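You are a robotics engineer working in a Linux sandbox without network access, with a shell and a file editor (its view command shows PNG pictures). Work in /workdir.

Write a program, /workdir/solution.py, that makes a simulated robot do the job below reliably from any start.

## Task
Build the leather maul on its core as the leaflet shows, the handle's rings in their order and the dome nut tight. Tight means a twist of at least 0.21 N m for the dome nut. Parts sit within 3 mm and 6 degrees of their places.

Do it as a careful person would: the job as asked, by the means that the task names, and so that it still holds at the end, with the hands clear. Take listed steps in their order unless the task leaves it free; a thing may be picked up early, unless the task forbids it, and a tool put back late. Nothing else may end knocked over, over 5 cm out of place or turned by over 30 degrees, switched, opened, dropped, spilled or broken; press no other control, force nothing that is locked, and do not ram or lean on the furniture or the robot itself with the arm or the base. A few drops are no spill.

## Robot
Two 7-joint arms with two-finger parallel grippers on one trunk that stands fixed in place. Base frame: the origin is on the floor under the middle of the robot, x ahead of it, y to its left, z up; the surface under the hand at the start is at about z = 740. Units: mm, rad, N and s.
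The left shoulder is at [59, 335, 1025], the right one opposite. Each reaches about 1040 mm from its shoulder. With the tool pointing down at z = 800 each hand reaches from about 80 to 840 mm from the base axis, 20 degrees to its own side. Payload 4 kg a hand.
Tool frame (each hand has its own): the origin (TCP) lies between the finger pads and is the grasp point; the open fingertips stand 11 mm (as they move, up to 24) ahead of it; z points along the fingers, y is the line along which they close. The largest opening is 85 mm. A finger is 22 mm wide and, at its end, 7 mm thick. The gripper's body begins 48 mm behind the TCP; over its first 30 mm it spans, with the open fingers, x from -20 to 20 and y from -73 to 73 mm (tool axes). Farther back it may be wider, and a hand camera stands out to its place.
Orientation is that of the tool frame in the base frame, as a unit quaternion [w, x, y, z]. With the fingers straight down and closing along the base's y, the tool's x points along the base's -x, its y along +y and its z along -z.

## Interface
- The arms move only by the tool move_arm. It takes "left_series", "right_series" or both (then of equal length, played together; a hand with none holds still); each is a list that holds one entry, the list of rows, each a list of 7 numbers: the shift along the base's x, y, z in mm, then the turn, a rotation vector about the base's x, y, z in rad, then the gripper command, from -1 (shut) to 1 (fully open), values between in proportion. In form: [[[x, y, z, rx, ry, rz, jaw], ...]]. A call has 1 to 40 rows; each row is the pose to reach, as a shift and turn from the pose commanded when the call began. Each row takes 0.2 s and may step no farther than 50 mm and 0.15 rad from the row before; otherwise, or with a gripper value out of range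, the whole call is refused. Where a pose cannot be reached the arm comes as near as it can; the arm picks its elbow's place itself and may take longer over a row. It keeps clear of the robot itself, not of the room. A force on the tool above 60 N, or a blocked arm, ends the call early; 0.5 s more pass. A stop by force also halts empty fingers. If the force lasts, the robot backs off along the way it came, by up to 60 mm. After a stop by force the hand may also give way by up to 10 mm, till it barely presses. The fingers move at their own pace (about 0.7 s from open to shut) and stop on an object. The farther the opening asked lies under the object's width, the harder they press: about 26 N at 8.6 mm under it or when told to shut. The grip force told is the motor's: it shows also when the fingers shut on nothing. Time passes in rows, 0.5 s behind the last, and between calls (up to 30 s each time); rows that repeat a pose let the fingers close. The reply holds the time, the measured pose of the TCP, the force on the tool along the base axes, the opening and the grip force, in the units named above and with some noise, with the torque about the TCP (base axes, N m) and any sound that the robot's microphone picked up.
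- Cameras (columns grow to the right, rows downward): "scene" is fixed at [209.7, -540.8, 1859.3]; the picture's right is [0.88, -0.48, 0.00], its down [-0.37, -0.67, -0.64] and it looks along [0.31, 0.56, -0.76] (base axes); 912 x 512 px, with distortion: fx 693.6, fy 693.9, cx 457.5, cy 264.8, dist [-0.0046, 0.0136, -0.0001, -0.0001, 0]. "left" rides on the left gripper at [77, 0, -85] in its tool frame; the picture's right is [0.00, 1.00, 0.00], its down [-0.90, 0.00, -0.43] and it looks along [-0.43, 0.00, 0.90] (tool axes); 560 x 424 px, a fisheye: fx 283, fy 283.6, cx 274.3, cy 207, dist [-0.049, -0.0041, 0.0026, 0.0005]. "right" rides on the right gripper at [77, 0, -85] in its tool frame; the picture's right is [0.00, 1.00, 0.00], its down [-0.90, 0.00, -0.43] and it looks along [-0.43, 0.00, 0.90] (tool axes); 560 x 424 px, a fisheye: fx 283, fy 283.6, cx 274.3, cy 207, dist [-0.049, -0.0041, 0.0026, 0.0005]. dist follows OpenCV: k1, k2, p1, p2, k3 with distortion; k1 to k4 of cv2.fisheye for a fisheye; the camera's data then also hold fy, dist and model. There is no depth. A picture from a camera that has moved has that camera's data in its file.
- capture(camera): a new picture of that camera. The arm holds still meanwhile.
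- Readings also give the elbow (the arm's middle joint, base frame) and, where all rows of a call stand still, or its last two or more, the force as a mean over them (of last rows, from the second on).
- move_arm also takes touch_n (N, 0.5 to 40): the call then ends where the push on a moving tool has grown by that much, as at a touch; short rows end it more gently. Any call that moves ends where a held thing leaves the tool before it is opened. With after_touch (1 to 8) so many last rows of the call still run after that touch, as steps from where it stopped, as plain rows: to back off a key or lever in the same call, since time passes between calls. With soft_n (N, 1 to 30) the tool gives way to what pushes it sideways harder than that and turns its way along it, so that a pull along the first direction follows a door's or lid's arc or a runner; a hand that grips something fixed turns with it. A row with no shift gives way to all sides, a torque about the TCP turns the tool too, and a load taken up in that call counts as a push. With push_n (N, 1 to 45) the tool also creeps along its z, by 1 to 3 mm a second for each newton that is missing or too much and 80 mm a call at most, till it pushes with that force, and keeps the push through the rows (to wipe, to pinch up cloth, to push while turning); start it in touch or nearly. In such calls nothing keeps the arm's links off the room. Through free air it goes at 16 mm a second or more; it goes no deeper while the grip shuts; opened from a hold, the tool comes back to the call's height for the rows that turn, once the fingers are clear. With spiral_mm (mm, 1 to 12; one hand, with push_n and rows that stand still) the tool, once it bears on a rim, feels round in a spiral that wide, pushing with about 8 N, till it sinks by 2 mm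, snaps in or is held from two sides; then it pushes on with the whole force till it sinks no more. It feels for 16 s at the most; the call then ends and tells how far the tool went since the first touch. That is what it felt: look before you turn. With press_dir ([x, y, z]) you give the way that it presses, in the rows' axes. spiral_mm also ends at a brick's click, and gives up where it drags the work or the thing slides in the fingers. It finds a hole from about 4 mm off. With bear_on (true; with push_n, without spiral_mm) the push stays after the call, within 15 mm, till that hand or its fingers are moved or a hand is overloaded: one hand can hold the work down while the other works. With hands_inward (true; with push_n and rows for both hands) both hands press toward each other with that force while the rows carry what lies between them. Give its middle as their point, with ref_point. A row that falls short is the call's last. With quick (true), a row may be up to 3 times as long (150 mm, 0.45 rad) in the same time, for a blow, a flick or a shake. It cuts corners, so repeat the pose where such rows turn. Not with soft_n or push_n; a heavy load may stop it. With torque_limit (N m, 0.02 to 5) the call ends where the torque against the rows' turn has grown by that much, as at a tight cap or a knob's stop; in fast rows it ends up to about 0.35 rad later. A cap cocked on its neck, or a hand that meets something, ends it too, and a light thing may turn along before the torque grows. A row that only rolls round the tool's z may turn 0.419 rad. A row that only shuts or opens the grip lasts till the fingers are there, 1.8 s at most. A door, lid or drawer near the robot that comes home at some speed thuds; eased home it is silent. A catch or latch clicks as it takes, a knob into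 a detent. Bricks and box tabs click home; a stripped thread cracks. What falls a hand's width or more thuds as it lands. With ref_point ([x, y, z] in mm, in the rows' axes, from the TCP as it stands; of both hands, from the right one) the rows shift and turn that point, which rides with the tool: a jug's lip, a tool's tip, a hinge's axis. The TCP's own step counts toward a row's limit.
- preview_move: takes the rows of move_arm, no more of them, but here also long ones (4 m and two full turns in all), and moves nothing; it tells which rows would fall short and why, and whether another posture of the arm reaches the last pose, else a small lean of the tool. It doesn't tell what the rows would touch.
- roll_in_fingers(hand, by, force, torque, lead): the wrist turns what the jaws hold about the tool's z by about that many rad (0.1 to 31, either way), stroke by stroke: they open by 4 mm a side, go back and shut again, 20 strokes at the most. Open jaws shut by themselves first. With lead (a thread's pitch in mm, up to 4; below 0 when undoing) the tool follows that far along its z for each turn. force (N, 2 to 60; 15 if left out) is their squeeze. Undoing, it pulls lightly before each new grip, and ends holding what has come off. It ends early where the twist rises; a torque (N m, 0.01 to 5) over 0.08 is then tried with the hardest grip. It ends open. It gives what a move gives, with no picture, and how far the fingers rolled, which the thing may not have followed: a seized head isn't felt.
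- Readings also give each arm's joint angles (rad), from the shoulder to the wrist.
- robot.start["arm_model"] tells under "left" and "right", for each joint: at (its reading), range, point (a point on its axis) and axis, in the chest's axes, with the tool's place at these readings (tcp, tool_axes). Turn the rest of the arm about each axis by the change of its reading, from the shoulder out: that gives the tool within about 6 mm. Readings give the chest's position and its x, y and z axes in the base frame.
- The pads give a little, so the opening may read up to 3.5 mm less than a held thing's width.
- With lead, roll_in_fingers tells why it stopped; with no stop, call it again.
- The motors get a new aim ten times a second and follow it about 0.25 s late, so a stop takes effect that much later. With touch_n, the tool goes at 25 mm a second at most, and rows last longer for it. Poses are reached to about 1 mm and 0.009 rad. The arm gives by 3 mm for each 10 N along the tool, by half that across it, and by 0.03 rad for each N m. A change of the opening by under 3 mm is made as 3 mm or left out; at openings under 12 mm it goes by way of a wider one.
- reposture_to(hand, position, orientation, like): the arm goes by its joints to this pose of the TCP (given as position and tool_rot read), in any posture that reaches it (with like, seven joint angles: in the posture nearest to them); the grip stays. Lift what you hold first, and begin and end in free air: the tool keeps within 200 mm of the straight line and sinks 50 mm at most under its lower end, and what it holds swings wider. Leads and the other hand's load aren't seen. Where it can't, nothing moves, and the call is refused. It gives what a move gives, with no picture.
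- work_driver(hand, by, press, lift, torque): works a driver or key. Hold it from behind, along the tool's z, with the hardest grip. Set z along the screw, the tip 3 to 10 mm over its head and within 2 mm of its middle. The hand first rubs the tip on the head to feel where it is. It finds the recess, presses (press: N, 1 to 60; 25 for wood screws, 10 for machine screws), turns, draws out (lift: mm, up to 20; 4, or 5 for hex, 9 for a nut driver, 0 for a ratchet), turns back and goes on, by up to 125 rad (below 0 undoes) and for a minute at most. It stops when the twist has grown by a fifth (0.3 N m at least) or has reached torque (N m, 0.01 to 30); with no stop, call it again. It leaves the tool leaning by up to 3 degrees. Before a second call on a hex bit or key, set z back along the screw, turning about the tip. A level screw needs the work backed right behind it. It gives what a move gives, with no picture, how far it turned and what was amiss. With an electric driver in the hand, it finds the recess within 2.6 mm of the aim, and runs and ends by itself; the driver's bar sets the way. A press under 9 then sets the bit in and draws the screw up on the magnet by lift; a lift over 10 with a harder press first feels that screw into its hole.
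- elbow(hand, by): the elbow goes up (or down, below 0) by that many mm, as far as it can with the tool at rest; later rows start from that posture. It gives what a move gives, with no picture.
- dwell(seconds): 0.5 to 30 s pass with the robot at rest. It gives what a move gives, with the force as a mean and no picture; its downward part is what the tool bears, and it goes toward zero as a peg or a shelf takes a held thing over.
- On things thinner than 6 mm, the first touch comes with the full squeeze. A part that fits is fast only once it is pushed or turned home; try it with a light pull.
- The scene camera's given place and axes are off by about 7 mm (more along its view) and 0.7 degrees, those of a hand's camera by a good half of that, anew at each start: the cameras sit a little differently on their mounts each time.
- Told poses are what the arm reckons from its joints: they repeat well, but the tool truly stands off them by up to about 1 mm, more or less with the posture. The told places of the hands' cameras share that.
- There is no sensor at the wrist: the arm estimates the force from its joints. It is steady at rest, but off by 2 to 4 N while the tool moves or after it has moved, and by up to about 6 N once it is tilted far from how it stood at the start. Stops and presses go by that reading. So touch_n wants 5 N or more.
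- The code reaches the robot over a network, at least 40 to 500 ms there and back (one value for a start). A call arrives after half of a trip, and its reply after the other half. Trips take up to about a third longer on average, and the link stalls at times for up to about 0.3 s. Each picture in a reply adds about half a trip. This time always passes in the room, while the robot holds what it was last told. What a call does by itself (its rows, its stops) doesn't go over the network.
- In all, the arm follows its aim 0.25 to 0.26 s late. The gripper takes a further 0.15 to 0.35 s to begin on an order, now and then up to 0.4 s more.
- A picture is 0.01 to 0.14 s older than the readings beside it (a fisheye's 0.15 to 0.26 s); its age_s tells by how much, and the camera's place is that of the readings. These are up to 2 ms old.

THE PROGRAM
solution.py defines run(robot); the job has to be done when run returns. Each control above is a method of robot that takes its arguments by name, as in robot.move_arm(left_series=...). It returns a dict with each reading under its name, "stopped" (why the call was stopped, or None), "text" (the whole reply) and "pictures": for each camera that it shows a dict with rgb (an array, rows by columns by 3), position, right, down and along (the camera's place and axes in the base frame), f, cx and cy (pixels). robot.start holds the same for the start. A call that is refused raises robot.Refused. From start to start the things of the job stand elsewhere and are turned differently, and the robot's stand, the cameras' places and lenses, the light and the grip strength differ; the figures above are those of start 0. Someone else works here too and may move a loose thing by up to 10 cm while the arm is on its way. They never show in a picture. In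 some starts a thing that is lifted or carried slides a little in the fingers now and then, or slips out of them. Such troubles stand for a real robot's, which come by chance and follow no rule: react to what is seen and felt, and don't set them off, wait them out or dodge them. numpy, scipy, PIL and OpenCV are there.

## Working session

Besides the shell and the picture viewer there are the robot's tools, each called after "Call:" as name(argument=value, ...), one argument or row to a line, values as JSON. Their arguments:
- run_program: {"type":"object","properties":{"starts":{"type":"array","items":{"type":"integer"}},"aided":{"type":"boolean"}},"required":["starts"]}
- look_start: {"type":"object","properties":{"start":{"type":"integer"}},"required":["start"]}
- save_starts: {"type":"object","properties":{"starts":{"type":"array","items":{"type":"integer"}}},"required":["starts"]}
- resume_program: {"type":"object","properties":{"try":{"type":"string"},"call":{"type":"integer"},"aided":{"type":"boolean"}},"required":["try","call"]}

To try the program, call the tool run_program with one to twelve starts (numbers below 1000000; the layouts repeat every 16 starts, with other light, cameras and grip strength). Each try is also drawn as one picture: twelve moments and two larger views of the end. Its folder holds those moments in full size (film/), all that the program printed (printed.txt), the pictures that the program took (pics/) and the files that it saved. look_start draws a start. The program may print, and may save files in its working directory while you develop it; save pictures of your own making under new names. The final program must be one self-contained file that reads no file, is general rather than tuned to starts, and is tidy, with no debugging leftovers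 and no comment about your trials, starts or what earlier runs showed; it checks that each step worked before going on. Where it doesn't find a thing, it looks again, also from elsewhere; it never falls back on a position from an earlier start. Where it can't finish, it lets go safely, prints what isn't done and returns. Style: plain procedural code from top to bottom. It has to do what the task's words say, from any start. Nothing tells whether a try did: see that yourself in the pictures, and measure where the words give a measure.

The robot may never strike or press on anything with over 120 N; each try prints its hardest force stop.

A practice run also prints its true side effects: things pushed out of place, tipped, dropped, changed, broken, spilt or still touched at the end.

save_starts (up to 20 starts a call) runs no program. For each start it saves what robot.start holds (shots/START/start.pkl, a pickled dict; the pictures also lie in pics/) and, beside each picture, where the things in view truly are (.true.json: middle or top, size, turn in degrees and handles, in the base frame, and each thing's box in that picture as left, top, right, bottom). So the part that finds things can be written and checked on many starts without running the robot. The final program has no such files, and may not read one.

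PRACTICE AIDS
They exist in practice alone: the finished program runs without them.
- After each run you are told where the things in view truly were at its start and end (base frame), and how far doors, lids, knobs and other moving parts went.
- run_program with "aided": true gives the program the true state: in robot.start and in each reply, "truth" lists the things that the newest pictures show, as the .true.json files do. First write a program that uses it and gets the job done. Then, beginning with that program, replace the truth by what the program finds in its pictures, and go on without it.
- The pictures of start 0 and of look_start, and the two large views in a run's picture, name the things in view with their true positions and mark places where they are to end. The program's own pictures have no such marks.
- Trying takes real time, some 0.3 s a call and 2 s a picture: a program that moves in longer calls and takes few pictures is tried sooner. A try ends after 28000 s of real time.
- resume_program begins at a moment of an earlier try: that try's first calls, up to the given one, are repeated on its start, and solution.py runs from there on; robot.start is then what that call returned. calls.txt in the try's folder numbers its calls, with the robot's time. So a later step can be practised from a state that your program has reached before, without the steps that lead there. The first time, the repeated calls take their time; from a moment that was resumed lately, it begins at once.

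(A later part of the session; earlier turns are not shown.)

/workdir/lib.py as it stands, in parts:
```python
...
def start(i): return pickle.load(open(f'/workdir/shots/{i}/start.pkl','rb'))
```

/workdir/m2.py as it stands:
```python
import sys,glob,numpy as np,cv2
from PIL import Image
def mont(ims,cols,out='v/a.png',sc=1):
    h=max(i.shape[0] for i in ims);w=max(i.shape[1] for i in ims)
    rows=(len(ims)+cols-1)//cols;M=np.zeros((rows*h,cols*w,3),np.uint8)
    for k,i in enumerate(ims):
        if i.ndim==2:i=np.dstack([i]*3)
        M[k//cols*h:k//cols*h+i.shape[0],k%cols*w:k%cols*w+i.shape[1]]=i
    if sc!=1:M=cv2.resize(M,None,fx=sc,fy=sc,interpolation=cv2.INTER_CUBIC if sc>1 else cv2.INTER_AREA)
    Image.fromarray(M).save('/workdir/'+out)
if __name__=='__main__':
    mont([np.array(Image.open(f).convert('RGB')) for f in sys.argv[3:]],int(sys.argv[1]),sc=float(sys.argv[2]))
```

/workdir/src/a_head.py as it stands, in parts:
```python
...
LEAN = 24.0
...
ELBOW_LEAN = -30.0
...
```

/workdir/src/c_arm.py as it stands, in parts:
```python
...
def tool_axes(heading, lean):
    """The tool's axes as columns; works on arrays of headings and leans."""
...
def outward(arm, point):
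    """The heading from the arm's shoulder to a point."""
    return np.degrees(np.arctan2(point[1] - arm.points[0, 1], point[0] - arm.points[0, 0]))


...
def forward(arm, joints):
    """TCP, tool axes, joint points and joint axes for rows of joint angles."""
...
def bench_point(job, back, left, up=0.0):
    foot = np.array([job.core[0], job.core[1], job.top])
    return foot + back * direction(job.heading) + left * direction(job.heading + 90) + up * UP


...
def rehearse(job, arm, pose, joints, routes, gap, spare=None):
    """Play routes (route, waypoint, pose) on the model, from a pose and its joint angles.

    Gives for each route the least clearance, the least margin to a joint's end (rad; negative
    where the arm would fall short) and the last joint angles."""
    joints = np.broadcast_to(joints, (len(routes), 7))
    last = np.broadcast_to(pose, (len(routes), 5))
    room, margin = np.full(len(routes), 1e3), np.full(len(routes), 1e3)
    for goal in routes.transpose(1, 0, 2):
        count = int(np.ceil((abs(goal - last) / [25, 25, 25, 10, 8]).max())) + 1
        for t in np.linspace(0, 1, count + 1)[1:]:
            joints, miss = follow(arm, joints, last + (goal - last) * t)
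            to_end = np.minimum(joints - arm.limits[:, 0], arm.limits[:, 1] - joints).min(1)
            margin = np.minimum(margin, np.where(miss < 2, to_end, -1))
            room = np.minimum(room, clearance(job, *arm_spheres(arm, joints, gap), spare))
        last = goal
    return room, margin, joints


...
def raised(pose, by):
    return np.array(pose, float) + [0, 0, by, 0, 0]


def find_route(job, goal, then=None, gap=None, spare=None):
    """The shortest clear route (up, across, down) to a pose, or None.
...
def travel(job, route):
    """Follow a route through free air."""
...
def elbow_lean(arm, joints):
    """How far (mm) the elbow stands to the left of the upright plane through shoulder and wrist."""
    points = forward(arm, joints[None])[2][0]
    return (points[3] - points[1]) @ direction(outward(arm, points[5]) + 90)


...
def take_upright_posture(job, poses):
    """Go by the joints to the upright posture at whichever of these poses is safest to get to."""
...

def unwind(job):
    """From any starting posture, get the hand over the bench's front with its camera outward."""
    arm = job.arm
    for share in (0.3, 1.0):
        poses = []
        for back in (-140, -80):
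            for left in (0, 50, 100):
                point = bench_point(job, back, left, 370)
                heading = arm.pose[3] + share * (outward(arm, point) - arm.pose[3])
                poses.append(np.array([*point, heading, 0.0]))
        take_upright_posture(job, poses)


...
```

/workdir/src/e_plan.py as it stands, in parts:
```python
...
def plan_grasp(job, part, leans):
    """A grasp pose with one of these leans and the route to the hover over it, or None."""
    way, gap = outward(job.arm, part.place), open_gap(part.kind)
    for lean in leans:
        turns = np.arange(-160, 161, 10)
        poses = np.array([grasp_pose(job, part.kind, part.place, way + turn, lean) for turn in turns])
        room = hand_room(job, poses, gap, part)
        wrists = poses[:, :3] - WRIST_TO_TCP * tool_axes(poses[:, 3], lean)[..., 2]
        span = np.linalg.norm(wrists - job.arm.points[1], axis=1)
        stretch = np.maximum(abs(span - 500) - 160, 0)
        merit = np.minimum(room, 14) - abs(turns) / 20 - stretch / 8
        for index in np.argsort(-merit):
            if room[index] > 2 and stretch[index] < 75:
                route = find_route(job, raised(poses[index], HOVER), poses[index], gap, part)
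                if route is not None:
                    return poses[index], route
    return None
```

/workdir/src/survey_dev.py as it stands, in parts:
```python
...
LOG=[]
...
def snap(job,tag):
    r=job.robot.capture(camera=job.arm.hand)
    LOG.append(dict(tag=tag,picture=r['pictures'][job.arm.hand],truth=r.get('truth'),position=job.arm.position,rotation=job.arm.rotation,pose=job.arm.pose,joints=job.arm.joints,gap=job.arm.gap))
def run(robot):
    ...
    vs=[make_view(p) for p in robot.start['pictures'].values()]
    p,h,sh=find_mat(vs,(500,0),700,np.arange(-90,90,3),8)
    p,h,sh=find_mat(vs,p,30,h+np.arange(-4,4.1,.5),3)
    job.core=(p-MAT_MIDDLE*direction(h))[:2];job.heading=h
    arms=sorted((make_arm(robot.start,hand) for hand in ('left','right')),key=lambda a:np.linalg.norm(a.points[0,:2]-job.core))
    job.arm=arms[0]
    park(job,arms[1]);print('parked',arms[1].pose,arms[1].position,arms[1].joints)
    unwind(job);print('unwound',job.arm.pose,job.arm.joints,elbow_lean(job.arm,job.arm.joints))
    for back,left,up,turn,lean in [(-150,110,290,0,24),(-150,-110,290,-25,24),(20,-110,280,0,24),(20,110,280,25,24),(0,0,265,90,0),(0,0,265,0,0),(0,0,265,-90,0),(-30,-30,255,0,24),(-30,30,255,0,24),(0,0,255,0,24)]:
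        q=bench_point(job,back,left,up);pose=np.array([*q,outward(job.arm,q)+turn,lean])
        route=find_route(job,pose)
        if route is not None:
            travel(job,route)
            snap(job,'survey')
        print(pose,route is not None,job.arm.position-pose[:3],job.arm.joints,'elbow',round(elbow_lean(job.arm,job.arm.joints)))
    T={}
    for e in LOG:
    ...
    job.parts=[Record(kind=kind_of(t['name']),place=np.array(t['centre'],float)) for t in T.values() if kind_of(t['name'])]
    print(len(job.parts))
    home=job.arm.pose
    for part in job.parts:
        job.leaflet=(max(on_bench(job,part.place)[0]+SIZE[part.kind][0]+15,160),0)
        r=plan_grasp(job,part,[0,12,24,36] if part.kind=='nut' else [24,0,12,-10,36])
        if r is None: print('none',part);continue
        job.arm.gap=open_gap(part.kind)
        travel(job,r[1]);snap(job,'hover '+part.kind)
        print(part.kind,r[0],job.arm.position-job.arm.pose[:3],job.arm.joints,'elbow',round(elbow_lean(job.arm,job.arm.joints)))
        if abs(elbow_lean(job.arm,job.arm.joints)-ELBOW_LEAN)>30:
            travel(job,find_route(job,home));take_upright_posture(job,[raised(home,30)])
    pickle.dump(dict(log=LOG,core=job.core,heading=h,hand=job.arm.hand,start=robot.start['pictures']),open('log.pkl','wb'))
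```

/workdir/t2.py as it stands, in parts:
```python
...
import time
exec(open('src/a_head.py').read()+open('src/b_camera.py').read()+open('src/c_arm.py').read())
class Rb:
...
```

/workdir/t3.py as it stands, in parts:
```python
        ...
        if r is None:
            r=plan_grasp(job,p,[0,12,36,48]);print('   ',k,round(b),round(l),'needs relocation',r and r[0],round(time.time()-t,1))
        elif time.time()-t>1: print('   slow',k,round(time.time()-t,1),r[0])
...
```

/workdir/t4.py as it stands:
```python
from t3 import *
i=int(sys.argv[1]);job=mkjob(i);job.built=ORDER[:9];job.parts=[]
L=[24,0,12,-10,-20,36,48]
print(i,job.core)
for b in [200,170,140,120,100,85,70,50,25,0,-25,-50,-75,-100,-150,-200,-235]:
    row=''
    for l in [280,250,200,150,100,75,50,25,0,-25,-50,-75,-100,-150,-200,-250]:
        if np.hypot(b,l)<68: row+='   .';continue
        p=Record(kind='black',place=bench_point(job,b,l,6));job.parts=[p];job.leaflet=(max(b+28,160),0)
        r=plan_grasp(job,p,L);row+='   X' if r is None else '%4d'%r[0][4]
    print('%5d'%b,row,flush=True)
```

```bash
cd /workdir && python - <<'E'
s=open('src/c_arm.py').read()
s=s.replace('''            margin = np.minimum(margin, np.where(miss < 2, to_end, -1))
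''','''            awkward = np.minimum(ELBOW_FOLD - joints[:, 3], abs(joints[:, 5]) - WRIST_STRAIGHT)
            margin = np.minimum(margin, np.where(miss < 2, np.minimum(to_end, awkward), -1))
''')
s=s.replace('''def unwind(job):''','''def tend_elbow(job):
    """Bring the elbow back up if it has strayed."""
    if abs(elbow_lean(job.arm, job.arm.joints) - ELBOW_LEAN) > 30:
        take_upright_posture(job, [job.arm.pose, raised(job.arm.pose, 50)])


def unwind(job):''')
s=s.replace("for back in (-140, -80):","for back in (-80, -20):")
open('src/c_arm.py','w').write(s)
s=open('src/e_plan.py').read()
s=s.replace("stretch = np.maximum(abs(span - 500) - 160, 0)","stretch = np.maximum(abs(span - 560) - 100, 0)")
s=s.replace("stretch[index] < 75","365 < span[index] < 735")
s=s.replace("abs(turns) / 20","abs(turns - 20) / 20")
s+='''

def go_and_look(job, point, height, turns=(20, 50, -10, 80, -40, 110, -70), lean=LEAN):
    """Bring the camera over a point, with the first of these turns that can be had."""
    for turn in turns:
        heading = outward(job.arm, point) + turn
        camera = np.array([*point[:2], job.top + height])
        route = find_route(job, np.array([*camera - tool_axes(heading, lean) @ CAMERA, heading, lean]))
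        if route is not None:
            travel(job, route)
            return True
    return False
'''
open('src/e_plan.py','w').write(s)
s=open('src/survey_dev.py').read()
a=s.index('    for back,left,up,turn,lean');b=s.index('    T={}')
s=s[:a]+'''    for back,left,up,turns,lean in [(-120,110,400,None,24),(-120,-110,400,None,24),(60,-110,390,None,24),(60,110,390,None,24),(70,0,350,(0,20),0),(0,70,350,(90,70),0),(0,-60,350,(-60,-40),0),(0,40,365,None,24),(0,-40,365,None,24),(30,0,365,None,24)]:
        q=bench_point(job,back,left,up)
        ok=go_and_look(job,q,up,lean=lean,**({'turns':turns} if turns else {}))
        if ok: snap(job,'survey')
        print(ok,job.arm.pose,job.arm.joints,'elbow',round(elbow_lean(job.arm,job.arm.joints)))
        tend_elbow(job)
'''+s[b:]
s=s.replace('''        if abs(elbow_lean(job.arm,job.arm.joints)-ELBOW_LEAN)>30:
            travel(job,find_route(job,home));take_upright_posture(job,[raised(home,30)])
''','''        travel(job,find_route(job,raised(home,30)));tend_elbow(job)
''')
s=s.replace("    T={}","    pickle.dump(dict(log=LOG,core=job.core,heading=h,hand=job.arm.hand,start=robot.start['pictures']),open('log.pkl','wb'))\n    T={}")
s=s.replace("        travel(job,r[1]);snap(job,'hover '+part.kind)\n","        pj=rehearse(job,job.arm,job.arm.pose,job.arm.joints,r[1][None],85)[2]\n        travel(job,r[1]);snap(job,'hover '+part.kind);print('ELBERR',np.linalg.norm(forward(job.arm,pj)[2][0,3]-forward(job.arm,job.arm.joints[None])[2][0,3]).round(),end=' ')\n")
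open('src/survey_dev.py','w').write(s)
E
cat >> src/a_head.py <<'E'
ELBOW_FOLD, WRIST_STRAIGHT = 2.12, 0.12
CAMERA = np.array([77.0, 0.0, -85.0])
E
sed -i 's/r=plan_grasp(job,p,\[0,12,36,48\])/r=plan_grasp(job,p,[0,12,-10,36,48,-20])/' t3.py
python t3.py & (python t4.py 11 > o11.txt; cat o11.txt); wait
cat src/a_head.py src/b_camera.py src/c_arm.py src/e_plan.py src/survey_dev.py > solution.py
```

```text
0 12 [638. 170.]
    black 94 30 needs relocation [732.   200.   766.07   9.04   0.  ] 0.1
    pommel 73 -53 needs relocation [711.   117.   765.13 -18.12   0.  ] 0.1
1 12 [588. 170.]
2 12 [588. 220.]
    nut 68 -30 needs relocation [659.73 188.4  763.56 -23.22 -10.  ] 0.2
3 12 [588. 320.]
4 12 [588. 170.]
5 12 [638. 170.]
    black 77 -21 needs relocation None 0.1
    nut 123 -145 needs relocation [758.7   25.14 767.59  -3.52  12.  ] 0.2
6 12 [638. 170.]
    nut 143 59 needs relocation [778.7  228.92 767.59   2.03  12.  ] 1.0
7 12 [688. 220.]
8 12 [638. 170.]
    black 96 27 needs relocation [734.   197.   766.07   8.83   0.  ] 0.1
9 12 [538. 220.]
10 13 [538. 320.]
    nut -210 -107 needs relocation [332.21 204.5  767.66 116.38  36.  ] 0.2
11 12 [538. 320.]
    black 82 -10 needs relocation [624.06 310.57 763.79   7.97 -10.  ] 0.3
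12 12 [638. 170.]
13 12 [638. 220.]
14 12 [538. 170.]
    nut -209 -38 needs relocation [330.28 130.09 767.59 123.66  12.  ] 0.1
15 12 [ 677.13 -366.01]
11 [538. 320.]
  200   48  36  24  24  24  24  24  24  24  24  24  24  24  24  24   X
  170    X  36  24  24  24  24  24  24  24  24  24  24  24  24  24   X
  140    X  24  24  24  24  24  24  24  24  24  24  24  24  24  24   X
  120  -20  24  24  24  24  24  24  24  24  24  24  24  24  24  24  24
  100  -20  24  24  24  24  24  24  24  24  24  24  24  24  24  24  24
   85  -20  24  24  24  24  24  24  24  24  24  24  24  24  24  24  24
   70  -20  24  24  24  24  24  24  24   X  24  24  24  24  24  24  24
   50  -20  24  24  24  24  24   X   .   .   .  48  24  24  24  24  24
   25  -20  24  24  24  24  24   .   .   .   .   .  24  24  24  24  24
    0  -20  24  24  24  24  24   .   .   .   .   .  24  24  24  24  24
  -25  -20  24  24  24  24  24   .   .   .   .   .  24  24  24  24  24
  -50  -20  24  24  24  24  24 -10   .   .   . -10  24  24  24  24  24
  -75  -20  24  24  24  24  24  24  24   0  24  24  24  24  24  24  24
 -100  -20  24  24  24  24  24  24  24  24  24  24  24  24  24  24  24
 -150  -20  24  24  24  24  24  24  24  24  24  24  24  24  24  24  24
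 -200    X  24  24  24  24  24  24  24  24  24  24  24  24  24  24  24
 -235    X  24  24  24  36  36  36  36  36  36  36  36  24  24  24  24
```

```bash
cd /workdir && sed -i '1a _F=open("dbg.txt","w",buffering=1)\nimport builtins\ndef print(*a,**k): builtins.print(*a,**k,file=_F)' src/survey_dev.py && cat src/a_head.py src/b_camera.py src/c_arm.py src/e_plan.py src/survey_dev.py > solution.py
```

```text
(no output)
```

Call:
run_program(
  starts=[4,1,3,5,6,8,9,10,12,13,14,15],
  aided=true,
)

```text
start 4: the program ran to its end; ended at 165 s after 89 calls; force stops 0; side effects: none; picture: runs/011_start4/film.png
truly, at the start (base frame, mm): nylon maul head middle [478.0, 129.0, 772.0], turned -109.0 degrees; brass guard middle [698.0, 149.0, 744.0], turned 12.0 degrees; black leather ring middle [589.0, -47.0, 746.0], turned -12.0 degrees; red leather ring middle [692.0, 305.0, 746.0], turned -128.0 degrees; beige leather ring middle [696.0, -55.0, 746.0], turned -131.0 degrees; brown leather ring middle [588.0, 324.0, 746.0], turned -111.0 degrees; brown leather ring middle [429.0, -56.0, 746.0], turned -132.0 degrees; beige leather ring middle [371.0, 197.0, 746.0], turned -126.0 degrees; red leather ring middle [564.0, 37.0, 746.0], turned -4.0 degrees; black leather ring middle [450.0, 285.0, 746.0], turned 63.0 degrees; steel pommel middle [710.0, 71.0, 746.0], turned -110.0 degrees; dome nut middle [442.0, 15.0, 751.0], turned 59.0 degrees; brass k type middle [438.0, -120.0, 751.0], turned -90.0 degrees; brass i type middle [438.0, -175.0, 751.0], turned -90.0 degrees; brass r type middle [518.0, -120.0, 751.0], turned -90.0 degrees
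truly, at the end (base frame, mm): nylon maul head middle [478.0, 129.0, 772.0], turned -109.0 degrees; brass guard middle [698.0, 149.0, 744.0], turned 12.0 degrees; black leather ring middle [589.0, -47.0, 746.0], turned -12.0 degrees; red leather ring middle [692.0, 305.0, 746.0], turned -128.0 degrees; beige leather ring middle [696.0, -55.0, 746.0], turned -131.0 degrees; brown leather ring middle [588.0, 324.0, 746.0], turned -111.0 degrees; brown leather ring middle [429.0, -56.0, 746.0], turned -132.0 degrees; beige leather ring middle [371.0, 197.0, 746.0], turned -126.0 degrees; red leather ring middle [564.0, 37.0, 746.0], turned -4.0 degrees; black leather ring middle [450.0, 285.0, 746.0], turned 63.0 degrees; steel pommel middle [710.0, 71.0, 746.0], turned -110.0 degrees; dome nut middle [442.0, 15.0, 751.0], turned 59.0 degrees; maul leaflet middle [916.0, 160.0, 873.0], turned -77.0 degrees; brass w type middle [598.0, -120.0, 751.0], turned -90.0 degrees; brass r type middle [518.0, -120.0, 751.0], turned -90.0 degrees; brass k type middle [438.0, -120.0, 751.0], turned -90.0 degrees

start 1: the program ran to its end; ended at 190 s after 93 calls; force stops 0; side effects: none; picture: runs/011_start1/film.png
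truly, at the start (base frame, mm): nylon maul head middle [442.0, 355.0, 772.0], turned -150.0 degrees; brass guard middle [479.0, 22.0, 744.0], turned -149.0 degrees; black leather ring middle [607.0, 48.0, 746.0], turned -8.0 degrees; red leather ring middle [490.0, 244.0, 746.0], turned 132.0 degrees; beige leather ring middle [663.0, 286.0, 746.0], turned 143.0 degrees; brown leather ring middle [429.0, -66.0, 746.0], turned -43.0 degrees; brown leather ring middle [519.0, 297.0, 746.0], turned -91.0 degrees; beige leather ring middle [480.0, 85.0, 746.0], turned 12.0 degrees; red leather ring middle [412.0, 237.0, 746.0], turned 141.0 degrees; black leather ring middle [692.0, 10.0, 746.0], turned -158.0 degrees; steel pommel middle [717.0, 159.0, 746.0], turned 64.0 degrees; dome nut middle [557.0, 21.0, 751.0], turned 100.0 degrees; brass k type middle [438.0, -120.0, 751.0], turned -90.0 degrees; brass r type middle [518.0, -120.0, 751.0], turned -90.0 degrees; brass i type middle [438.0, -175.0, 751.0], turned -90.0 degrees; brass w type middle [598.0, -120.0, 751.0], turned -90.0 degrees
truly, at the end (base frame, mm): nylon maul head middle [514.0, 364.0, 772.0], turned -151.0 degrees; brass guard middle [479.0, 22.0, 744.0], turned -149.0 degrees; black leather ring middle [607.0, 48.0, 746.0], turned -8.0 degrees; red leather ring middle [490.0, 244.0, 746.0], turned 132.0 degrees; beige leather ring middle [663.0, 286.0, 746.0], turned 143.0 degrees; brown leather ring middle [429.0, -66.0, 746.0], turned -43.0 degrees; brown leather ring middle [519.0, 297.0, 746.0], turned -91.0 degrees; beige leather ring middle [480.0, 85.0, 746.0], turned 12.0 degrees; black leather ring middle [692.0, 10.0, 746.0], turned -158.0 degrees; steel pommel middle [717.0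, 159.0, 746.0], turned 64.0 degrees; dome nut middle [557.0, 21.0, 751.0], turned 100.0 degrees; maul leaflet middle [925.0, 232.0, 873.0], turned -92.0 degrees; brass w type middle [598.0, -120.0, 751.0], turned -90.0 degrees; brass r type middle [518.0, -120.0, 751.0], turned -90.0 degrees; brass k type middle [438.0, -120.0, 751.0], turned -90.0 degrees; collar middle [403.0, -628.0, 748.0], turned 110.0 degrees

start 3: the program ran to its end; ended at 188 s after 89 calls; force stops 0; side effects: none; picture: runs/011_start3/film.png
truly, at the start (base frame, mm): nylon maul head middle [515.0, 231.0, 772.0], turned 27.0 degrees; brass guard middle [674.0, 262.0, 744.0], turned -113.0 degrees; black leather ring middle [649.0, 140.0, 746.0], turned 130.0 degrees; red leather ring middle [493.0, 304.0, 746.0], turned -107.0 degrees; beige leather ring middle [750.0, 216.0, 746.0], turned -121.0 degrees; brown leather ring middle [600.0, 212.0, 746.0], turned 32.0 degrees; brown leather ring middle [750.0, 352.0, 746.0], turned 165.0 degrees; beige leather ring middle [482.0, 509.0, 746.0], turned 151.0 degrees; red leather ring middle [400.0, 562.0, 746.0], turned 158.0 degrees; black leather ring middle [432.0, 248.0, 746.0], turned 74.0 degrees; steel pommel middle [448.0, 420.0, 746.0], turned 66.0 degrees; dome nut middle [407.0, 108.0, 751.0], turned -129.0 degrees; brass k type middle [438.0, 30.0, 751.0], turned -90.0 degrees; brass i type middle [438.0, -25.0, 751.0], turned -90.0 degrees; brass r type middle [518.0, 30.0, 751.0], turned -90.0 degrees; end stop middle [438.0, -118.0, 747.0], turned -90.0 degrees
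truly, at the end (base frame, mm): nylon maul head middle [515.0, 231.0, 772.0], turned 27.0 degrees; brass guard middle [674.0, 262.0, 744.0], turned -113.0 degrees; black leather ring middle [649.0, 140.0, 746.0], turned 130.0 degrees; red leather ring middle [493.0, 304.0, 746.0], turned -107.0 degrees; beige leather ring middle [750.0, 216.0, 746.0], turned -121.0 degrees; brown leather ring middle [600.0, 212.0, 746.0], turned 32.0 degrees; brown leather ring middle [750.0, 352.0, 746.0], turned 165.0 degrees; beige leather ring middle [482.0, 509.0, 746.0], turned 151.0 degrees; red leather ring middle [400.0, 562.0, 746.0], turned 158.0 degrees; black leather ring middle [432.0, 248.0, 746.0], turned 74.0 degrees; steel pommel middle [448.0, 420.0, 746.0], turned 66.0 degrees; dome nut middle [407.0, 108.0, 751.0], turned -129.0 degrees; brass w type middle [598.0, 30.0, 751.0], turned -90.0 degrees; maul leaflet middle [924.0, 305.0, 873.0], turned -87.0 degrees; brass r type middle [518.0, 30.0, 751.0], turned -90.0 degrees; brass k type middle [438.0, 30.0, 751.0], turned -90.0 degrees

start 5: the program ran to its end; ended at 140 s after 86 calls; force stops 0; side effects: none; picture: runs/011_start5/film.png
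truly, at the start (base frame, mm): nylon maul head middle [587.0, 363.0, 772.0], turned -27.0 degrees; brass guard middle [681.0, 408.0, 744.0], turned 156.0 degrees; black leather ring middle [598.0, 88.0, 746.0], turned -112.0 degrees; red leather ring middle [743.0, 210.0, 746.0], turned -1.0 degrees; beige leather ring middle [437.0, 134.0, 746.0], turned -151.0 degrees; brown leather ring middle [469.0, 203.0, 746.0], turned -102.0 degrees; brown leather ring middle [535.0, 107.0, 746.0], turned 45.0 degrees; beige leather ring middle [516.0, -31.0, 746.0], turned 153.0 degrees; red leather ring middle [797.0, 191.0, 746.0], turned -155.0 degrees; black leather ring middle [715.0, 149.0, 746.0], turned -164.0 degrees; steel pommel middle [700.0, 294.0, 746.0], turned -158.0 degrees; dome nut middle [761.0, 25.0, 751.0], turned -92.0 degrees; brass k type middle [488.0, -120.0, 751.0], turned -90.0 degrees; brass i type middle [488.0, -175.0, 751.0], turned -90.0 degrees; brass r type middle [568.0, -120.0, 751.0], turned -90.0 degrees; brass w type middle [648.0, -120.0, 751.0], turned -90.0 degrees
truly, at the end (base frame, mm): nylon maul head middle [587.0, 363.0, 772.0], turned -27.0 degrees; brass guard middle [681.0, 408.0, 744.0], turned 156.0 degrees; black leather ring middle [598.0, 88.0, 746.0], turned -112.0 degrees; red leather ring middle [743.0, 210.0, 746.0], turned -1.0 degrees; beige leather ring middle [437.0, 134.0, 746.0], turned -151.0 degrees; brown leather ring middle [469.0, 203.0, 746.0], turned -102.0 degrees; brown leather ring middle [535.0, 107.0, 746.0], turned 45.0 degrees; beige leather ring middle [516.0, -31.0, 746.0], turned 153.0 degrees; red leather ring middle [797.0, 191.0, 746.0], turned -155.0 degrees; black leather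 ring middle [715.0, 149.0, 746.0], turned -164.0 degrees; steel pommel middle [700.0, 294.0, 746.0], turned -158.0 degrees; dome nut middle [761.0, 25.0, 751.0], turned -92.0 degrees; maul leaflet middle [946.0, 197.0, 873.0], turned -86.0 degrees; brass w type middle [648.0, -120.0, 751.0], turned -90.0 degrees; brass r type middle [568.0, -120.0, 751.0], turned -90.0 degrees; brass k type middle [488.0, -120.0, 751.0], turned -90.0 degrees

start 6: the program ran to its end; ended at 151 s after 88 calls; force stops 0; side effects: none; picture: runs/011_start6/film.png
truly, at the start (base frame, mm): nylon maul head middle [517.0, 292.0, 772.0], turned 152.0 degrees; brass guard middle [761.0, 340.0, 744.0], turned 180.0 degrees; black leather ring middle [738.0, 174.0, 746.0], turned 27.0 degrees; red leather ring middle [544.0, 223.0, 746.0], turned -10.0 degrees; beige leather ring middle [584.0, 64.0, 746.0], turned -143.0 degrees; brown leather ring middle [630.0, 339.0, 746.0], turned 128.0 degrees; brown leather ring middle [489.0, 84.0, 746.0], turned -138.0 degrees; beige leather ring middle [542.0, 152.0, 746.0], turned 86.0 degrees; red leather ring middle [452.0, 159.0, 746.0], turned 91.0 degrees; black leather ring middle [425.0, 262.0, 746.0], turned 110.0 degrees; steel pommel middle [742.0, -2.0, 746.0], turned 128.0 degrees; dome nut middle [781.0, 229.0, 751.0], turned 140.0 degrees; brass k type middle [488.0, -120.0, 751.0], turned -90.0 degrees; brass i type middle [488.0, -175.0, 751.0], turned -90.0 degrees; brass r type middle [568.0, -120.0, 751.0], turned -90.0 degrees; end stop middle [488.0, -268.0, 747.0], turned -90.0 degrees
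truly, at the end (base frame, mm): brass guard middle [761.0, 340.0, 744.0], turned 180.0 degrees; beige leather ring middle [584.0, 64.0, 746.0], turned -143.0 degrees; steel pommel middle [742.0, -2.0, 746.0], turned 128.0 degrees; dome nut middle [781.0, 229.0, 751.0], turned 140.0 degrees; brass w type middle [648.0, -120.0, 751.0], turned -90.0 degrees; brass r type middle [568.0, -120.0, 751.0], turned -90.0 degrees; maul leaflet middle [978.0, 162.0, 873.0], turned -97.0 degrees

start 8: the program ran to its end; ended at 158 s after 90 calls; force stops 0; side effects: none; picture: runs/011_start8/film.png
truly, at the start (base frame, mm): nylon maul head middle [526.0, 51.0, 772.0], turned 54.0 degrees; brass guard middle [507.0, 239.0, 744.0], turned -157.0 degrees; black leather ring middle [569.0, -72.0, 746.0], turned 102.0 degrees; red leather ring middle [541.0, 147.0, 746.0], turned 122.0 degrees; beige leather ring middle [611.0, 59.0, 746.0], turned -31.0 degrees; brown leather ring middle [637.0, 261.0, 746.0], turned -167.0 degrees; brown leather ring middle [715.0, 358.0, 746.0], turned 138.0 degrees; beige leather ring middle [499.0, 375.0, 746.0], turned 110.0 degrees; red leather ring middle [508.0, 301.0, 746.0], turned -115.0 degrees; black leather ring middle [734.0, 197.0, 746.0], turned 55.0 degrees; steel pommel middle [449.0, -8.0, 746.0], turned -93.0 degrees; dome nut middle [686.0, 3.0, 751.0], turned -60.0 degrees; brass k type middle [488.0, -120.0, 751.0], turned -90.0 degrees; brass i type middle [488.0, -175.0, 751.0], turned -90.0 degrees
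truly, at the end (base frame, mm): nylon maul head middle [526.0, 51.0, 772.0], turned 54.0 degrees; brass guard middle [507.0, 239.0, 744.0], turned -157.0 degrees; black leather ring middle [569.0, -72.0, 746.0], turned 102.0 degrees; red leather ring middle [541.0, 147.0, 746.0], turned 122.0 degrees; beige leather ring middle [611.0, 59.0, 746.0], turned -31.0 degrees; brown leather ring middle [637.0, 261.0, 746.0], turned -167.0 degrees; brown leather ring middle [715.0, 358.0, 746.0], turned 138.0 degrees; beige leather ring middle [499.0, 375.0, 746.0], turned 110.0 degrees; red leather ring middle [508.0, 301.0, 746.0], turned -115.0 degrees; black leather ring middle [734.0, 197.0, 746.0], turned 55.0 degrees; steel pommel middle [449.0, -8.0, 746.0], turned -93.0 degrees; dome nut middle [686.0, 3.0, 751.0], turned -60.0 degrees; maul leaflet middle [908.0, 225.0, 873.0], turned -90.0 degrees; brass w type middle [648.0, -120.0, 751.0], turned -90.0 degrees; brass r type middle [568.0, -120.0, 751.0], turned -90.0 degrees; brass k type middle [488.0, -120.0, 751.0], turned -90.0 degrees

start 9: the program ran to its end; ended at 210 s after 88 calls; force stops 0; side effects: none; picture: runs/011_start9/film.png
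truly, at the start (base frame, mm): nylon maul head middle [579.0, 400.0, 772.0], turned 153.0 degrees; brass guard middle [679.0, 101.0, 744.0], turned 94.0 degrees; black leather ring middle [414.0, 362.0, 746.0], turned -21.0 degrees; red leather ring middle [353.0, 164.0, 746.0], turned 122.0 degrees; beige leather ring middle [595.0, 45.0, 746.0], turned 43.0 degrees; brown leather ring middle [489.0, 378.0, 746.0], turned 78.0 degrees; brown leather ring middle [514.0, 127.0, 746.0], turned -119.0 degrees; beige leather ring middle [463.0, 202.0, 746.0], turned 134.0 degrees; red leather ring middle [376.0, 220.0, 746.0], turned -104.0 degrees; black leather ring middle [652.0, 210.0, 746.0], turned -32.0 degrees; steel pommel middle [438.0, 16.0, 746.0], turned 104.0 degrees; dome nut middle [422.0, 129.0, 751.0], turned -112.0 degrees; brass k type middle [388.0, -70.0, 751.0], turned -90.0 degrees; brass i type middle [388.0, -125.0, 751.0], turned -90.0 degrees; brass r type middle [468.0, -70.0, 751.0], turned -90.0 degrees; brass w type middle [548.0, -70.0, 751.0], turned -90.0 degrees
truly, at the end (base frame, mm): nylon maul head middle [579.0, 400.0, 772.0], turned 153.0 degrees; brass guard middle [679.0, 101.0, 744.0], turned 94.0 degrees; black leather ring middle [414.0, 362.0, 746.0], turned -21.0 degrees; red leather ring middle [353.0, 164.0, 746.0], turned 122.0 degrees; beige leather ring middle [595.0, 45.0, 746.0], turned 43.0 degrees; brown leather ring middle [489.0, 378.0, 746.0], turned 78.0 degrees; brown leather ring middle [514.0, 127.0, 746.0], turned -119.0 degrees; beige leather ring middle [463.0, 202.0, 746.0], turned 134.0 degrees; red leather ring middle [376.0, 220.0, 746.0], turned -104.0 degrees; black leather ring middle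 [652.0, 210.0, 746.0], turned -32.0 degrees; steel pommel middle [438.0, 16.0, 746.0], turned 104.0 degrees; dome nut middle [422.0, 129.0, 751.0], turned -112.0 degrees; brass w type middle [548.0, -70.0, 751.0], turned -90.0 degrees; brass r type middle [468.0, -70.0, 751.0], turned -90.0 degrees; maul leaflet middle [875.0, 268.0, 873.0], turned -77.0 degrees; brass k type middle [388.0, -70.0, 751.0], turned -90.0 degrees
truly, parts that move: order box right front ear turns from 90 (shut) to 0 (open) degrees: -0 at the start, -0 to -0 on the way, -0 at the end

start 10: the program ran to its end; ended at 174 s after 83 calls; force stops 0; side effects: none; picture: runs/011_start10/film.png
truly, at the start (base frame, mm): nylon maul head middle [412.0, 367.0, 772.0], turned 28.0 degrees; brass guard middle [654.0, 172.0, 744.0], turned -166.0 degrees; black leather ring middle [342.0, 314.0, 746.0], turned -54.0 degrees; red leather ring middle [367.0, 468.0, 746.0], turned -85.0 degrees; beige leather ring middle [611.0, 428.0, 746.0], turned 8.0 degrees; brown leather ring middle [372.0, 568.0, 746.0], turned -33.0 degrees; brown leather ring middle [396.0, 119.0, 746.0], turned -127.0 degrees; beige leather ring middle [339.0, 391.0, 746.0], turned 163.0 degrees; red leather ring middle [664.0, 230.0, 746.0], turned 85.0 degrees; black leather ring middle [445.0, 225.0, 746.0], turned -19.0 degrees; steel pommel middle [675.0, 355.0, 746.0], turned 83.0 degrees; dome nut middle [328.0, 213.0, 751.0], turned -39.0 degrees; brass r type middle [468.0, 30.0, 751.0], turned -90.0 degrees; brass k type middle [388.0, 30.0, 751.0], turned -90.0 degrees; brass w type middle [548.0, 30.0, 751.0], turned -90.0 degrees; brass i type middle [388.0, -25.0, 751.0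], turned -90.0 degrees
truly, at the end (base frame, mm): nylon maul head middle [412.0, 367.0, 772.0], turned 28.0 degrees; brass guard middle [654.0, 172.0, 744.0], turned -166.0 degrees; black leather ring middle [342.0, 314.0, 746.0], turned -54.0 degrees; red leather ring middle [367.0, 468.0, 746.0], turned -85.0 degrees; beige leather ring middle [611.0, 428.0, 746.0], turned 8.0 degrees; brown leather ring middle [372.0, 568.0, 746.0], turned -33.0 degrees; brown leather ring middle [396.0, 119.0, 746.0], turned -127.0 degrees; beige leather ring middle [339.0, 391.0, 746.0], turned 163.0 degrees; red leather ring middle [664.0, 230.0, 746.0], turned 85.0 degrees; steel pommel middle [675.0, 355.0, 746.0], turned 83.0 degrees; dome nut middle [328.0, 213.0, 751.0], turned -39.0 degrees; maul leaflet middle [864.0, 383.0, 873.0], turned -98.0 degrees; brass w type middle [548.0, 30.0, 751.0], turned -90.0 degrees; brass r type middle [468.0, 30.0, 751.0], turned -90.0 degrees; brass k type middle [388.0, 30.0, 751.0], turned -90.0 degrees; order box right front ear middle [380.0, -627.0, 741.0], turned to -0.0 degrees (shut 90.0, open 0.0)
truly, parts that move: order box right front ear turns from 90 (shut) to 0 (open) degrees: -0 at the start, -0 to -0 on the way, -0 at the end

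start 12: the program ran to its end; ended at 158 s after 87 calls; force stops 0; side effects: none; picture: runs/011_start12/film.png
truly, at the start (base frame, mm): nylon maul head middle [547.0, 382.0, 772.0], turned 145.0 degrees; brass guard middle [603.0, -49.0, 744.0], turned 45.0 degrees; black leather ring middle [515.0, 221.0, 746.0], turned -39.0 degrees; red leather ring middle [639.0, 33.0, 746.0], turned -108.0 degrees; beige leather ring middle [695.0, 272.0, 746.0], turned -85.0 degrees; brown leather ring middle [485.0, -59.0, 746.0], turned 40.0 degrees; brown leather ring middle [485.0, 119.0, 746.0], turned 138.0 degrees; beige leather ring middle [635.0, 415.0, 746.0], turned 39.0 degrees; red leather ring middle [756.0, 122.0, 746.0], turned 144.0 degrees; black leather ring middle [764.0, -38.0, 746.0], turned -145.0 degrees; steel pommel middle [767.0, 241.0, 746.0], turned 122.0 degrees; dome nut middle [535.0, 18.0, 751.0], turned -151.0 degrees; brass k type middle [488.0, -120.0, 751.0], turned -90.0 degrees; brass i type middle [488.0, -175.0, 751.0], turned -90.0 degrees
truly, at the end (base frame, mm): nylon maul head middle [547.0, 382.0, 772.0], turned 145.0 degrees; brass guard middle [603.0, -49.0, 744.0], turned 45.0 degrees; black leather ring middle [515.0, 221.0, 746.0], turned -39.0 degrees; red leather ring middle [639.0, 33.0, 746.0], turned -108.0 degrees; beige leather ring middle [695.0, 272.0, 746.0], turned -85.0 degrees; brown leather ring middle [485.0, -59.0, 746.0], turned 40.0 degrees; brown leather ring middle [485.0, 119.0, 746.0], turned 138.0 degrees; beige leather ring middle [635.0, 415.0, 746.0], turned 39.0 degrees; red leather ring middle [756.0, 122.0, 746.0], turned 144.0 degrees; black leather ring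 middle [764.0, -38.0, 746.0], turned -145.0 degrees; steel pommel middle [767.0, 241.0, 746.0], turned 122.0 degrees; dome nut middle [535.0, 18.0, 751.0], turned -151.0 degrees; maul leaflet middle [940.0, 247.0, 873.0], turned -84.0 degrees; brass w type middle [648.0, -120.0, 751.0], turned -90.0 degrees; brass r type middle [568.0, -120.0, 751.0], turned -90.0 degrees; brass k type middle [488.0, -120.0, 751.0], turned -90.0 degrees

start 13: the program ran to its end; ended at 156 s after 85 calls; force stops 0; side effects: none; picture: runs/011_start13/film.png
truly, at the start (base frame, mm): nylon maul head middle [710.0, 422.0, 772.0], turned 179.0 degrees; brass guard middle [653.0, 45.0, 744.0], turned -121.0 degrees; black leather ring middle [605.0, 116.0, 746.0], turned -147.0 degrees; red leather ring middle [659.0, 346.0, 746.0], turned 5.0 degrees; beige leather ring middle [574.0, 352.0, 746.0], turned -156.0 degrees; brown leather ring middle [414.0, 25.0, 746.0], turned -59.0 degrees; brown leather ring middle [743.0, 349.0, 746.0], turned -48.0 degrees; beige leather ring middle [537.0, 423.0, 746.0], turned -53.0 degrees; red leather ring middle [517.0, 275.0, 746.0], turned -146.0 degrees; black leather ring middle [531.0, 163.0, 746.0], turned -136.0 degrees; steel pommel middle [444.0, 150.0, 746.0], turned 179.0 degrees; dome nut middle [516.0, 220.0, 751.0], turned 174.0 degrees; brass k type middle [488.0, -70.0, 751.0], turned -90.0 degrees; brass i type middle [488.0, -125.0, 751.0], turned -90.0 degrees; brass r type middle [568.0, -70.0, 751.0], turned -90.0 degrees; end stop middle [488.0, -218.0, 747.0], turned -90.0 degrees
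truly, at the end (base frame, mm): nylon maul head middle [710.0, 422.0, 772.0], turned 179.0 degrees; brass guard middle [653.0, 45.0, 744.0], turned -121.0 degrees; black leather ring middle [605.0, 116.0, 746.0], turned -147.0 degrees; red leather ring middle [659.0, 346.0, 746.0], turned 5.0 degrees; beige leather ring middle [574.0, 352.0, 746.0], turned -156.0 degrees; brown leather ring middle [414.0, 25.0, 746.0], turned -59.0 degrees; brown leather ring middle [743.0, 349.0, 746.0], turned -48.0 degrees; beige leather ring middle [537.0, 423.0, 746.0], turned -53.0 degrees; red leather ring middle [517.0, 275.0, 746.0], turned -146.0 degrees; black leather ring middle [531.0, 163.0, 746.0], turned -136.0 degrees; steel pommel middle [444.0, 150.0, 746.0], turned 179.0 degrees; dome nut middle [516.0, 220.0, 751.0], turned 174.0 degrees; maul leaflet middle [966.0, 244.0, 873.0], turned -76.0 degrees; brass w type middle [648.0, -70.0, 751.0], turned -90.0 degrees; brass r type middle [568.0, -70.0, 751.0], turned -90.0 degrees; brass k type middle [488.0, -70.0, 751.0], turned -90.0 degrees

start 14: the program ran to its end; ended at 188 s after 86 calls; force stops 0; side effects: none; picture: runs/011_start14/film.png
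truly, at the start (base frame, mm): nylon maul head middle [590.0, 271.0, 772.0], turned -89.0 degrees; brass guard middle [373.0, 241.0, 744.0], turned 104.0 degrees; black leather ring middle [712.0, 130.0, 746.0], turned 41.0 degrees; red leather ring middle [633.0, 118.0, 746.0], turned 92.0 degrees; beige leather ring middle [414.0, 419.0, 746.0], turned 19.0 degrees; brown leather ring middle [459.0, -10.0, 746.0], turned 47.0 degrees; brown leather ring middle [464.0, 337.0, 746.0], turned -89.0 degrees; beige leather ring middle [543.0, 66.0, 746.0], turned 84.0 degrees; red leather ring middle [574.0, -48.0, 746.0], turned -18.0 degrees; black leather ring middle [443.0, 216.0, 746.0], turned 121.0 degrees; steel pommel middle [635.0, 17.0, 746.0], turned -119.0 degrees; dome nut middle [329.0, 132.0, 751.0], turned 142.0 degrees; brass k type middle [388.0, -120.0, 751.0], turned -90.0 degrees; brass r type middle [468.0, -120.0, 751.0], turned -90.0 degrees; brass i type middle [388.0, -175.0, 751.0], turned -90.0 degrees; brass w type middle [548.0, -120.0, 751.0], turned -90.0 degrees
truly, at the end (base frame, mm): nylon maul head middle [590.0, 271.0, 772.0], turned -89.0 degrees; brass guard middle [373.0, 241.0, 744.0], turned 104.0 degrees; black leather ring middle [712.0, 130.0, 746.0], turned 41.0 degrees; red leather ring middle [633.0, 118.0, 746.0], turned 92.0 degrees; beige leather ring middle [414.0, 419.0, 746.0], turned 19.0 degrees; brown leather ring middle [459.0, -10.0, 746.0], turned 47.0 degrees; brown leather ring middle [464.0, 337.0, 746.0], turned -89.0 degrees; beige leather ring middle [543.0, 66.0, 746.0], turned 84.0 degrees; red leather ring middle [574.0, -48.0, 746.0], turned -18.0 degrees; black leather ring middle [443.0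, 216.0, 746.0], turned 121.0 degrees; steel pommel middle [635.0, 17.0, 746.0], turned -119.0 degrees; dome nut middle [329.0, 132.0, 751.0], turned 142.0 degrees; brass w type middle [548.0, -120.0, 751.0], turned -90.0 degrees; maul leaflet middle [866.0, 234.0, 873.0], turned -96.0 degrees; collar middle [353.0, -628.0, 748.0], turned 110.0 degrees; purse middle [431.0, -628.0, 749.0], turned -86.0 degrees

start 15: the program ran to its end; ended at 144 s after 88 calls; force stops 0; side effects: none; picture: runs/011_start15/film.png
truly, at the start (base frame, mm): nylon maul head middle [610.0, -173.0, 772.0], turned -60.0 degrees; brass guard middle [645.0, -256.0, 744.0], turned -99.0 degrees; black leather ring middle [557.0, -393.0, 746.0], turned 56.0 degrees; red leather ring middle [792.0, -346.0, 746.0], turned -92.0 degrees; beige leather ring middle [877.0, -358.0, 746.0], turned -159.0 degrees; brown leather ring middle [776.0, -204.0, 746.0], turned 80.0 degrees; brown leather ring middle [589.0, -543.0, 746.0], turned -97.0 degrees; beige leather ring middle [849.0, -250.0, 746.0], turned -59.0 degrees; red leather ring middle [650.0, -490.0, 746.0], turned -151.0 degrees; black leather ring middle [573.0, -280.0, 746.0], turned 103.0 degrees; steel pommel middle [522.0, -431.0, 746.0], turned -50.0 degrees; dome nut middle [534.0, -317.0, 751.0], turned -3.0 degrees; brass r type middle [423.0, -522.0, 751.0], turned -135.0 degrees; brass k type middle [366.0, -465.0, 751.0], turned -135.0 degrees; brass i type middle [327.0, -504.0, 751.0], turned -135.0 degrees; brass w type middle [480.0, -578.0, 751.0], turned -135.0 degrees
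truly, at the end (base frame, mm): nylon maul head middle [610.0, -173.0, 772.0], turned -60.0 degrees; brass guard middle [645.0, -256.0, 744.0], turned -99.0 degrees; black leather ring middle [557.0, -393.0, 746.0], turned 56.0 degrees; red leather ring middle [792.0, -346.0, 746.0], turned -92.0 degrees; beige leather ring middle [877.0, -358.0, 746.0], turned -159.0 degrees; brown leather ring middle [776.0, -204.0, 746.0], turned 80.0 degrees; brown leather ring middle [589.0, -543.0, 746.0], turned -97.0 degrees; beige leather ring middle [849.0, -250.0, 746.0], turned -59.0 degrees; red leather ring middle [650.0, -490.0, 746.0], turned -151.0 degrees; black leather ring middle [573.0, -280.0, 746.0], turned 103.0 degrees; steel pommel middle [522.0, -431.0, 746.0], turned -50.0 degrees; dome nut middle [534.0, -317.0, 751.0], turned -3.0 degrees; brass w type middle [480.0, -578.0, 751.0], turned -135.0 degrees; maul leaflet middle [910.0, -611.0, 873.0], turned -149.0 degrees; brass r type middle [423.0, -522.0, 751.0], turned -135.0 degrees; brass k type middle [366.0, -465.0, 751.0], turned -135.0 degrees
```

```bash
cd /workdir; for i in 4 1 3 5 6 8 9 10 12 13 14 15; do echo -n "$i: "; grep -o "^ELBERR [0-9]*" runs/011_start$i/dbg.txt | cut -d' ' -f2 | tr '\n' ' '; grep -c False runs/011_start$i/dbg.txt; grep none runs/011_start$i/dbg.txt; done; python - <<'E'
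import pickle
from m2 import *
L=pickle.load(open('runs/011_start1/log.pkl','rb'))['log']
mont([e['picture']['rgb'] for e in L[:12]],4,sc=0.8)
for e in L: print(e['tag'],[t['centre'] for t in e['truth'] if 'head' in t['name']])
E
```

```text
4: 1 2 3 2 1 4 2 3 1 6 1 2 0
1: 1 33 1 4 3 1 1 7 5 1 2 3 0
3: 10 3 3 2 1 1 1 4 7 5 3 3 0
5: 0 3 2 0 8 2 1 1 1 3 2 3 0
6: 1 2 2 1 1 2 2 5 1 1 1 2 0
8: 1 3 3 1 0 1 1 2 6 2 2 1 0
9: 3 0 9 9 1 2 8 1 6 2 10 7 0
10: 7 2 62 2 44 2 51 3 2 23 30 33 0
12: 0 1 5 2 1 1 8 1 2 2 5 3 0
13: 3 1 1 1 1 1 1 3 1 1 5 2 0
14: 2 3 1 2 36 2 7 4 3 4 1 4 0
15: 1 1 1 1 1 1 0 1 1 1 2 1 0
survey [[442.0, 355.0, 772.0]]
survey [[442.0, 355.0, 772.0]]
survey [[442.0, 355.0, 772.0]]
survey [[442.0, 355.0, 772.0]]
survey [[442.0, 355.0, 772.0]]
survey [[442.0, 355.0, 772.0]]
survey [[442.0, 355.0, 772.0]]
survey [[442.0, 355.0, 772.0]]
survey [[442.0, 355.0, 772.0]]
survey [[442.0, 355.0, 772.0]]
hover head [[514.0, 364.0, 772.0]]
hover guard [[514.0, 364.0, 772.0]]
hover black [[514.0, 364.0, 772.0]]
hover red [[514.0, 364.0, 772.0]]
hover beige [[514.0, 364.0, 772.0]]
hover brown [[514.0, 364.0, 772.0]]
hover brown [[514.0, 364.0, 772.0]]
hover beige [[514.0, 364.0, 772.0]]
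hover red [[514.0, 364.0, 772.0]]
hover black [[514.0, 364.0, 772.0]]
hover pommel [[514.0, 364.0, 772.0]]
hover nut [[514.0, 364.0, 772.0]]
```

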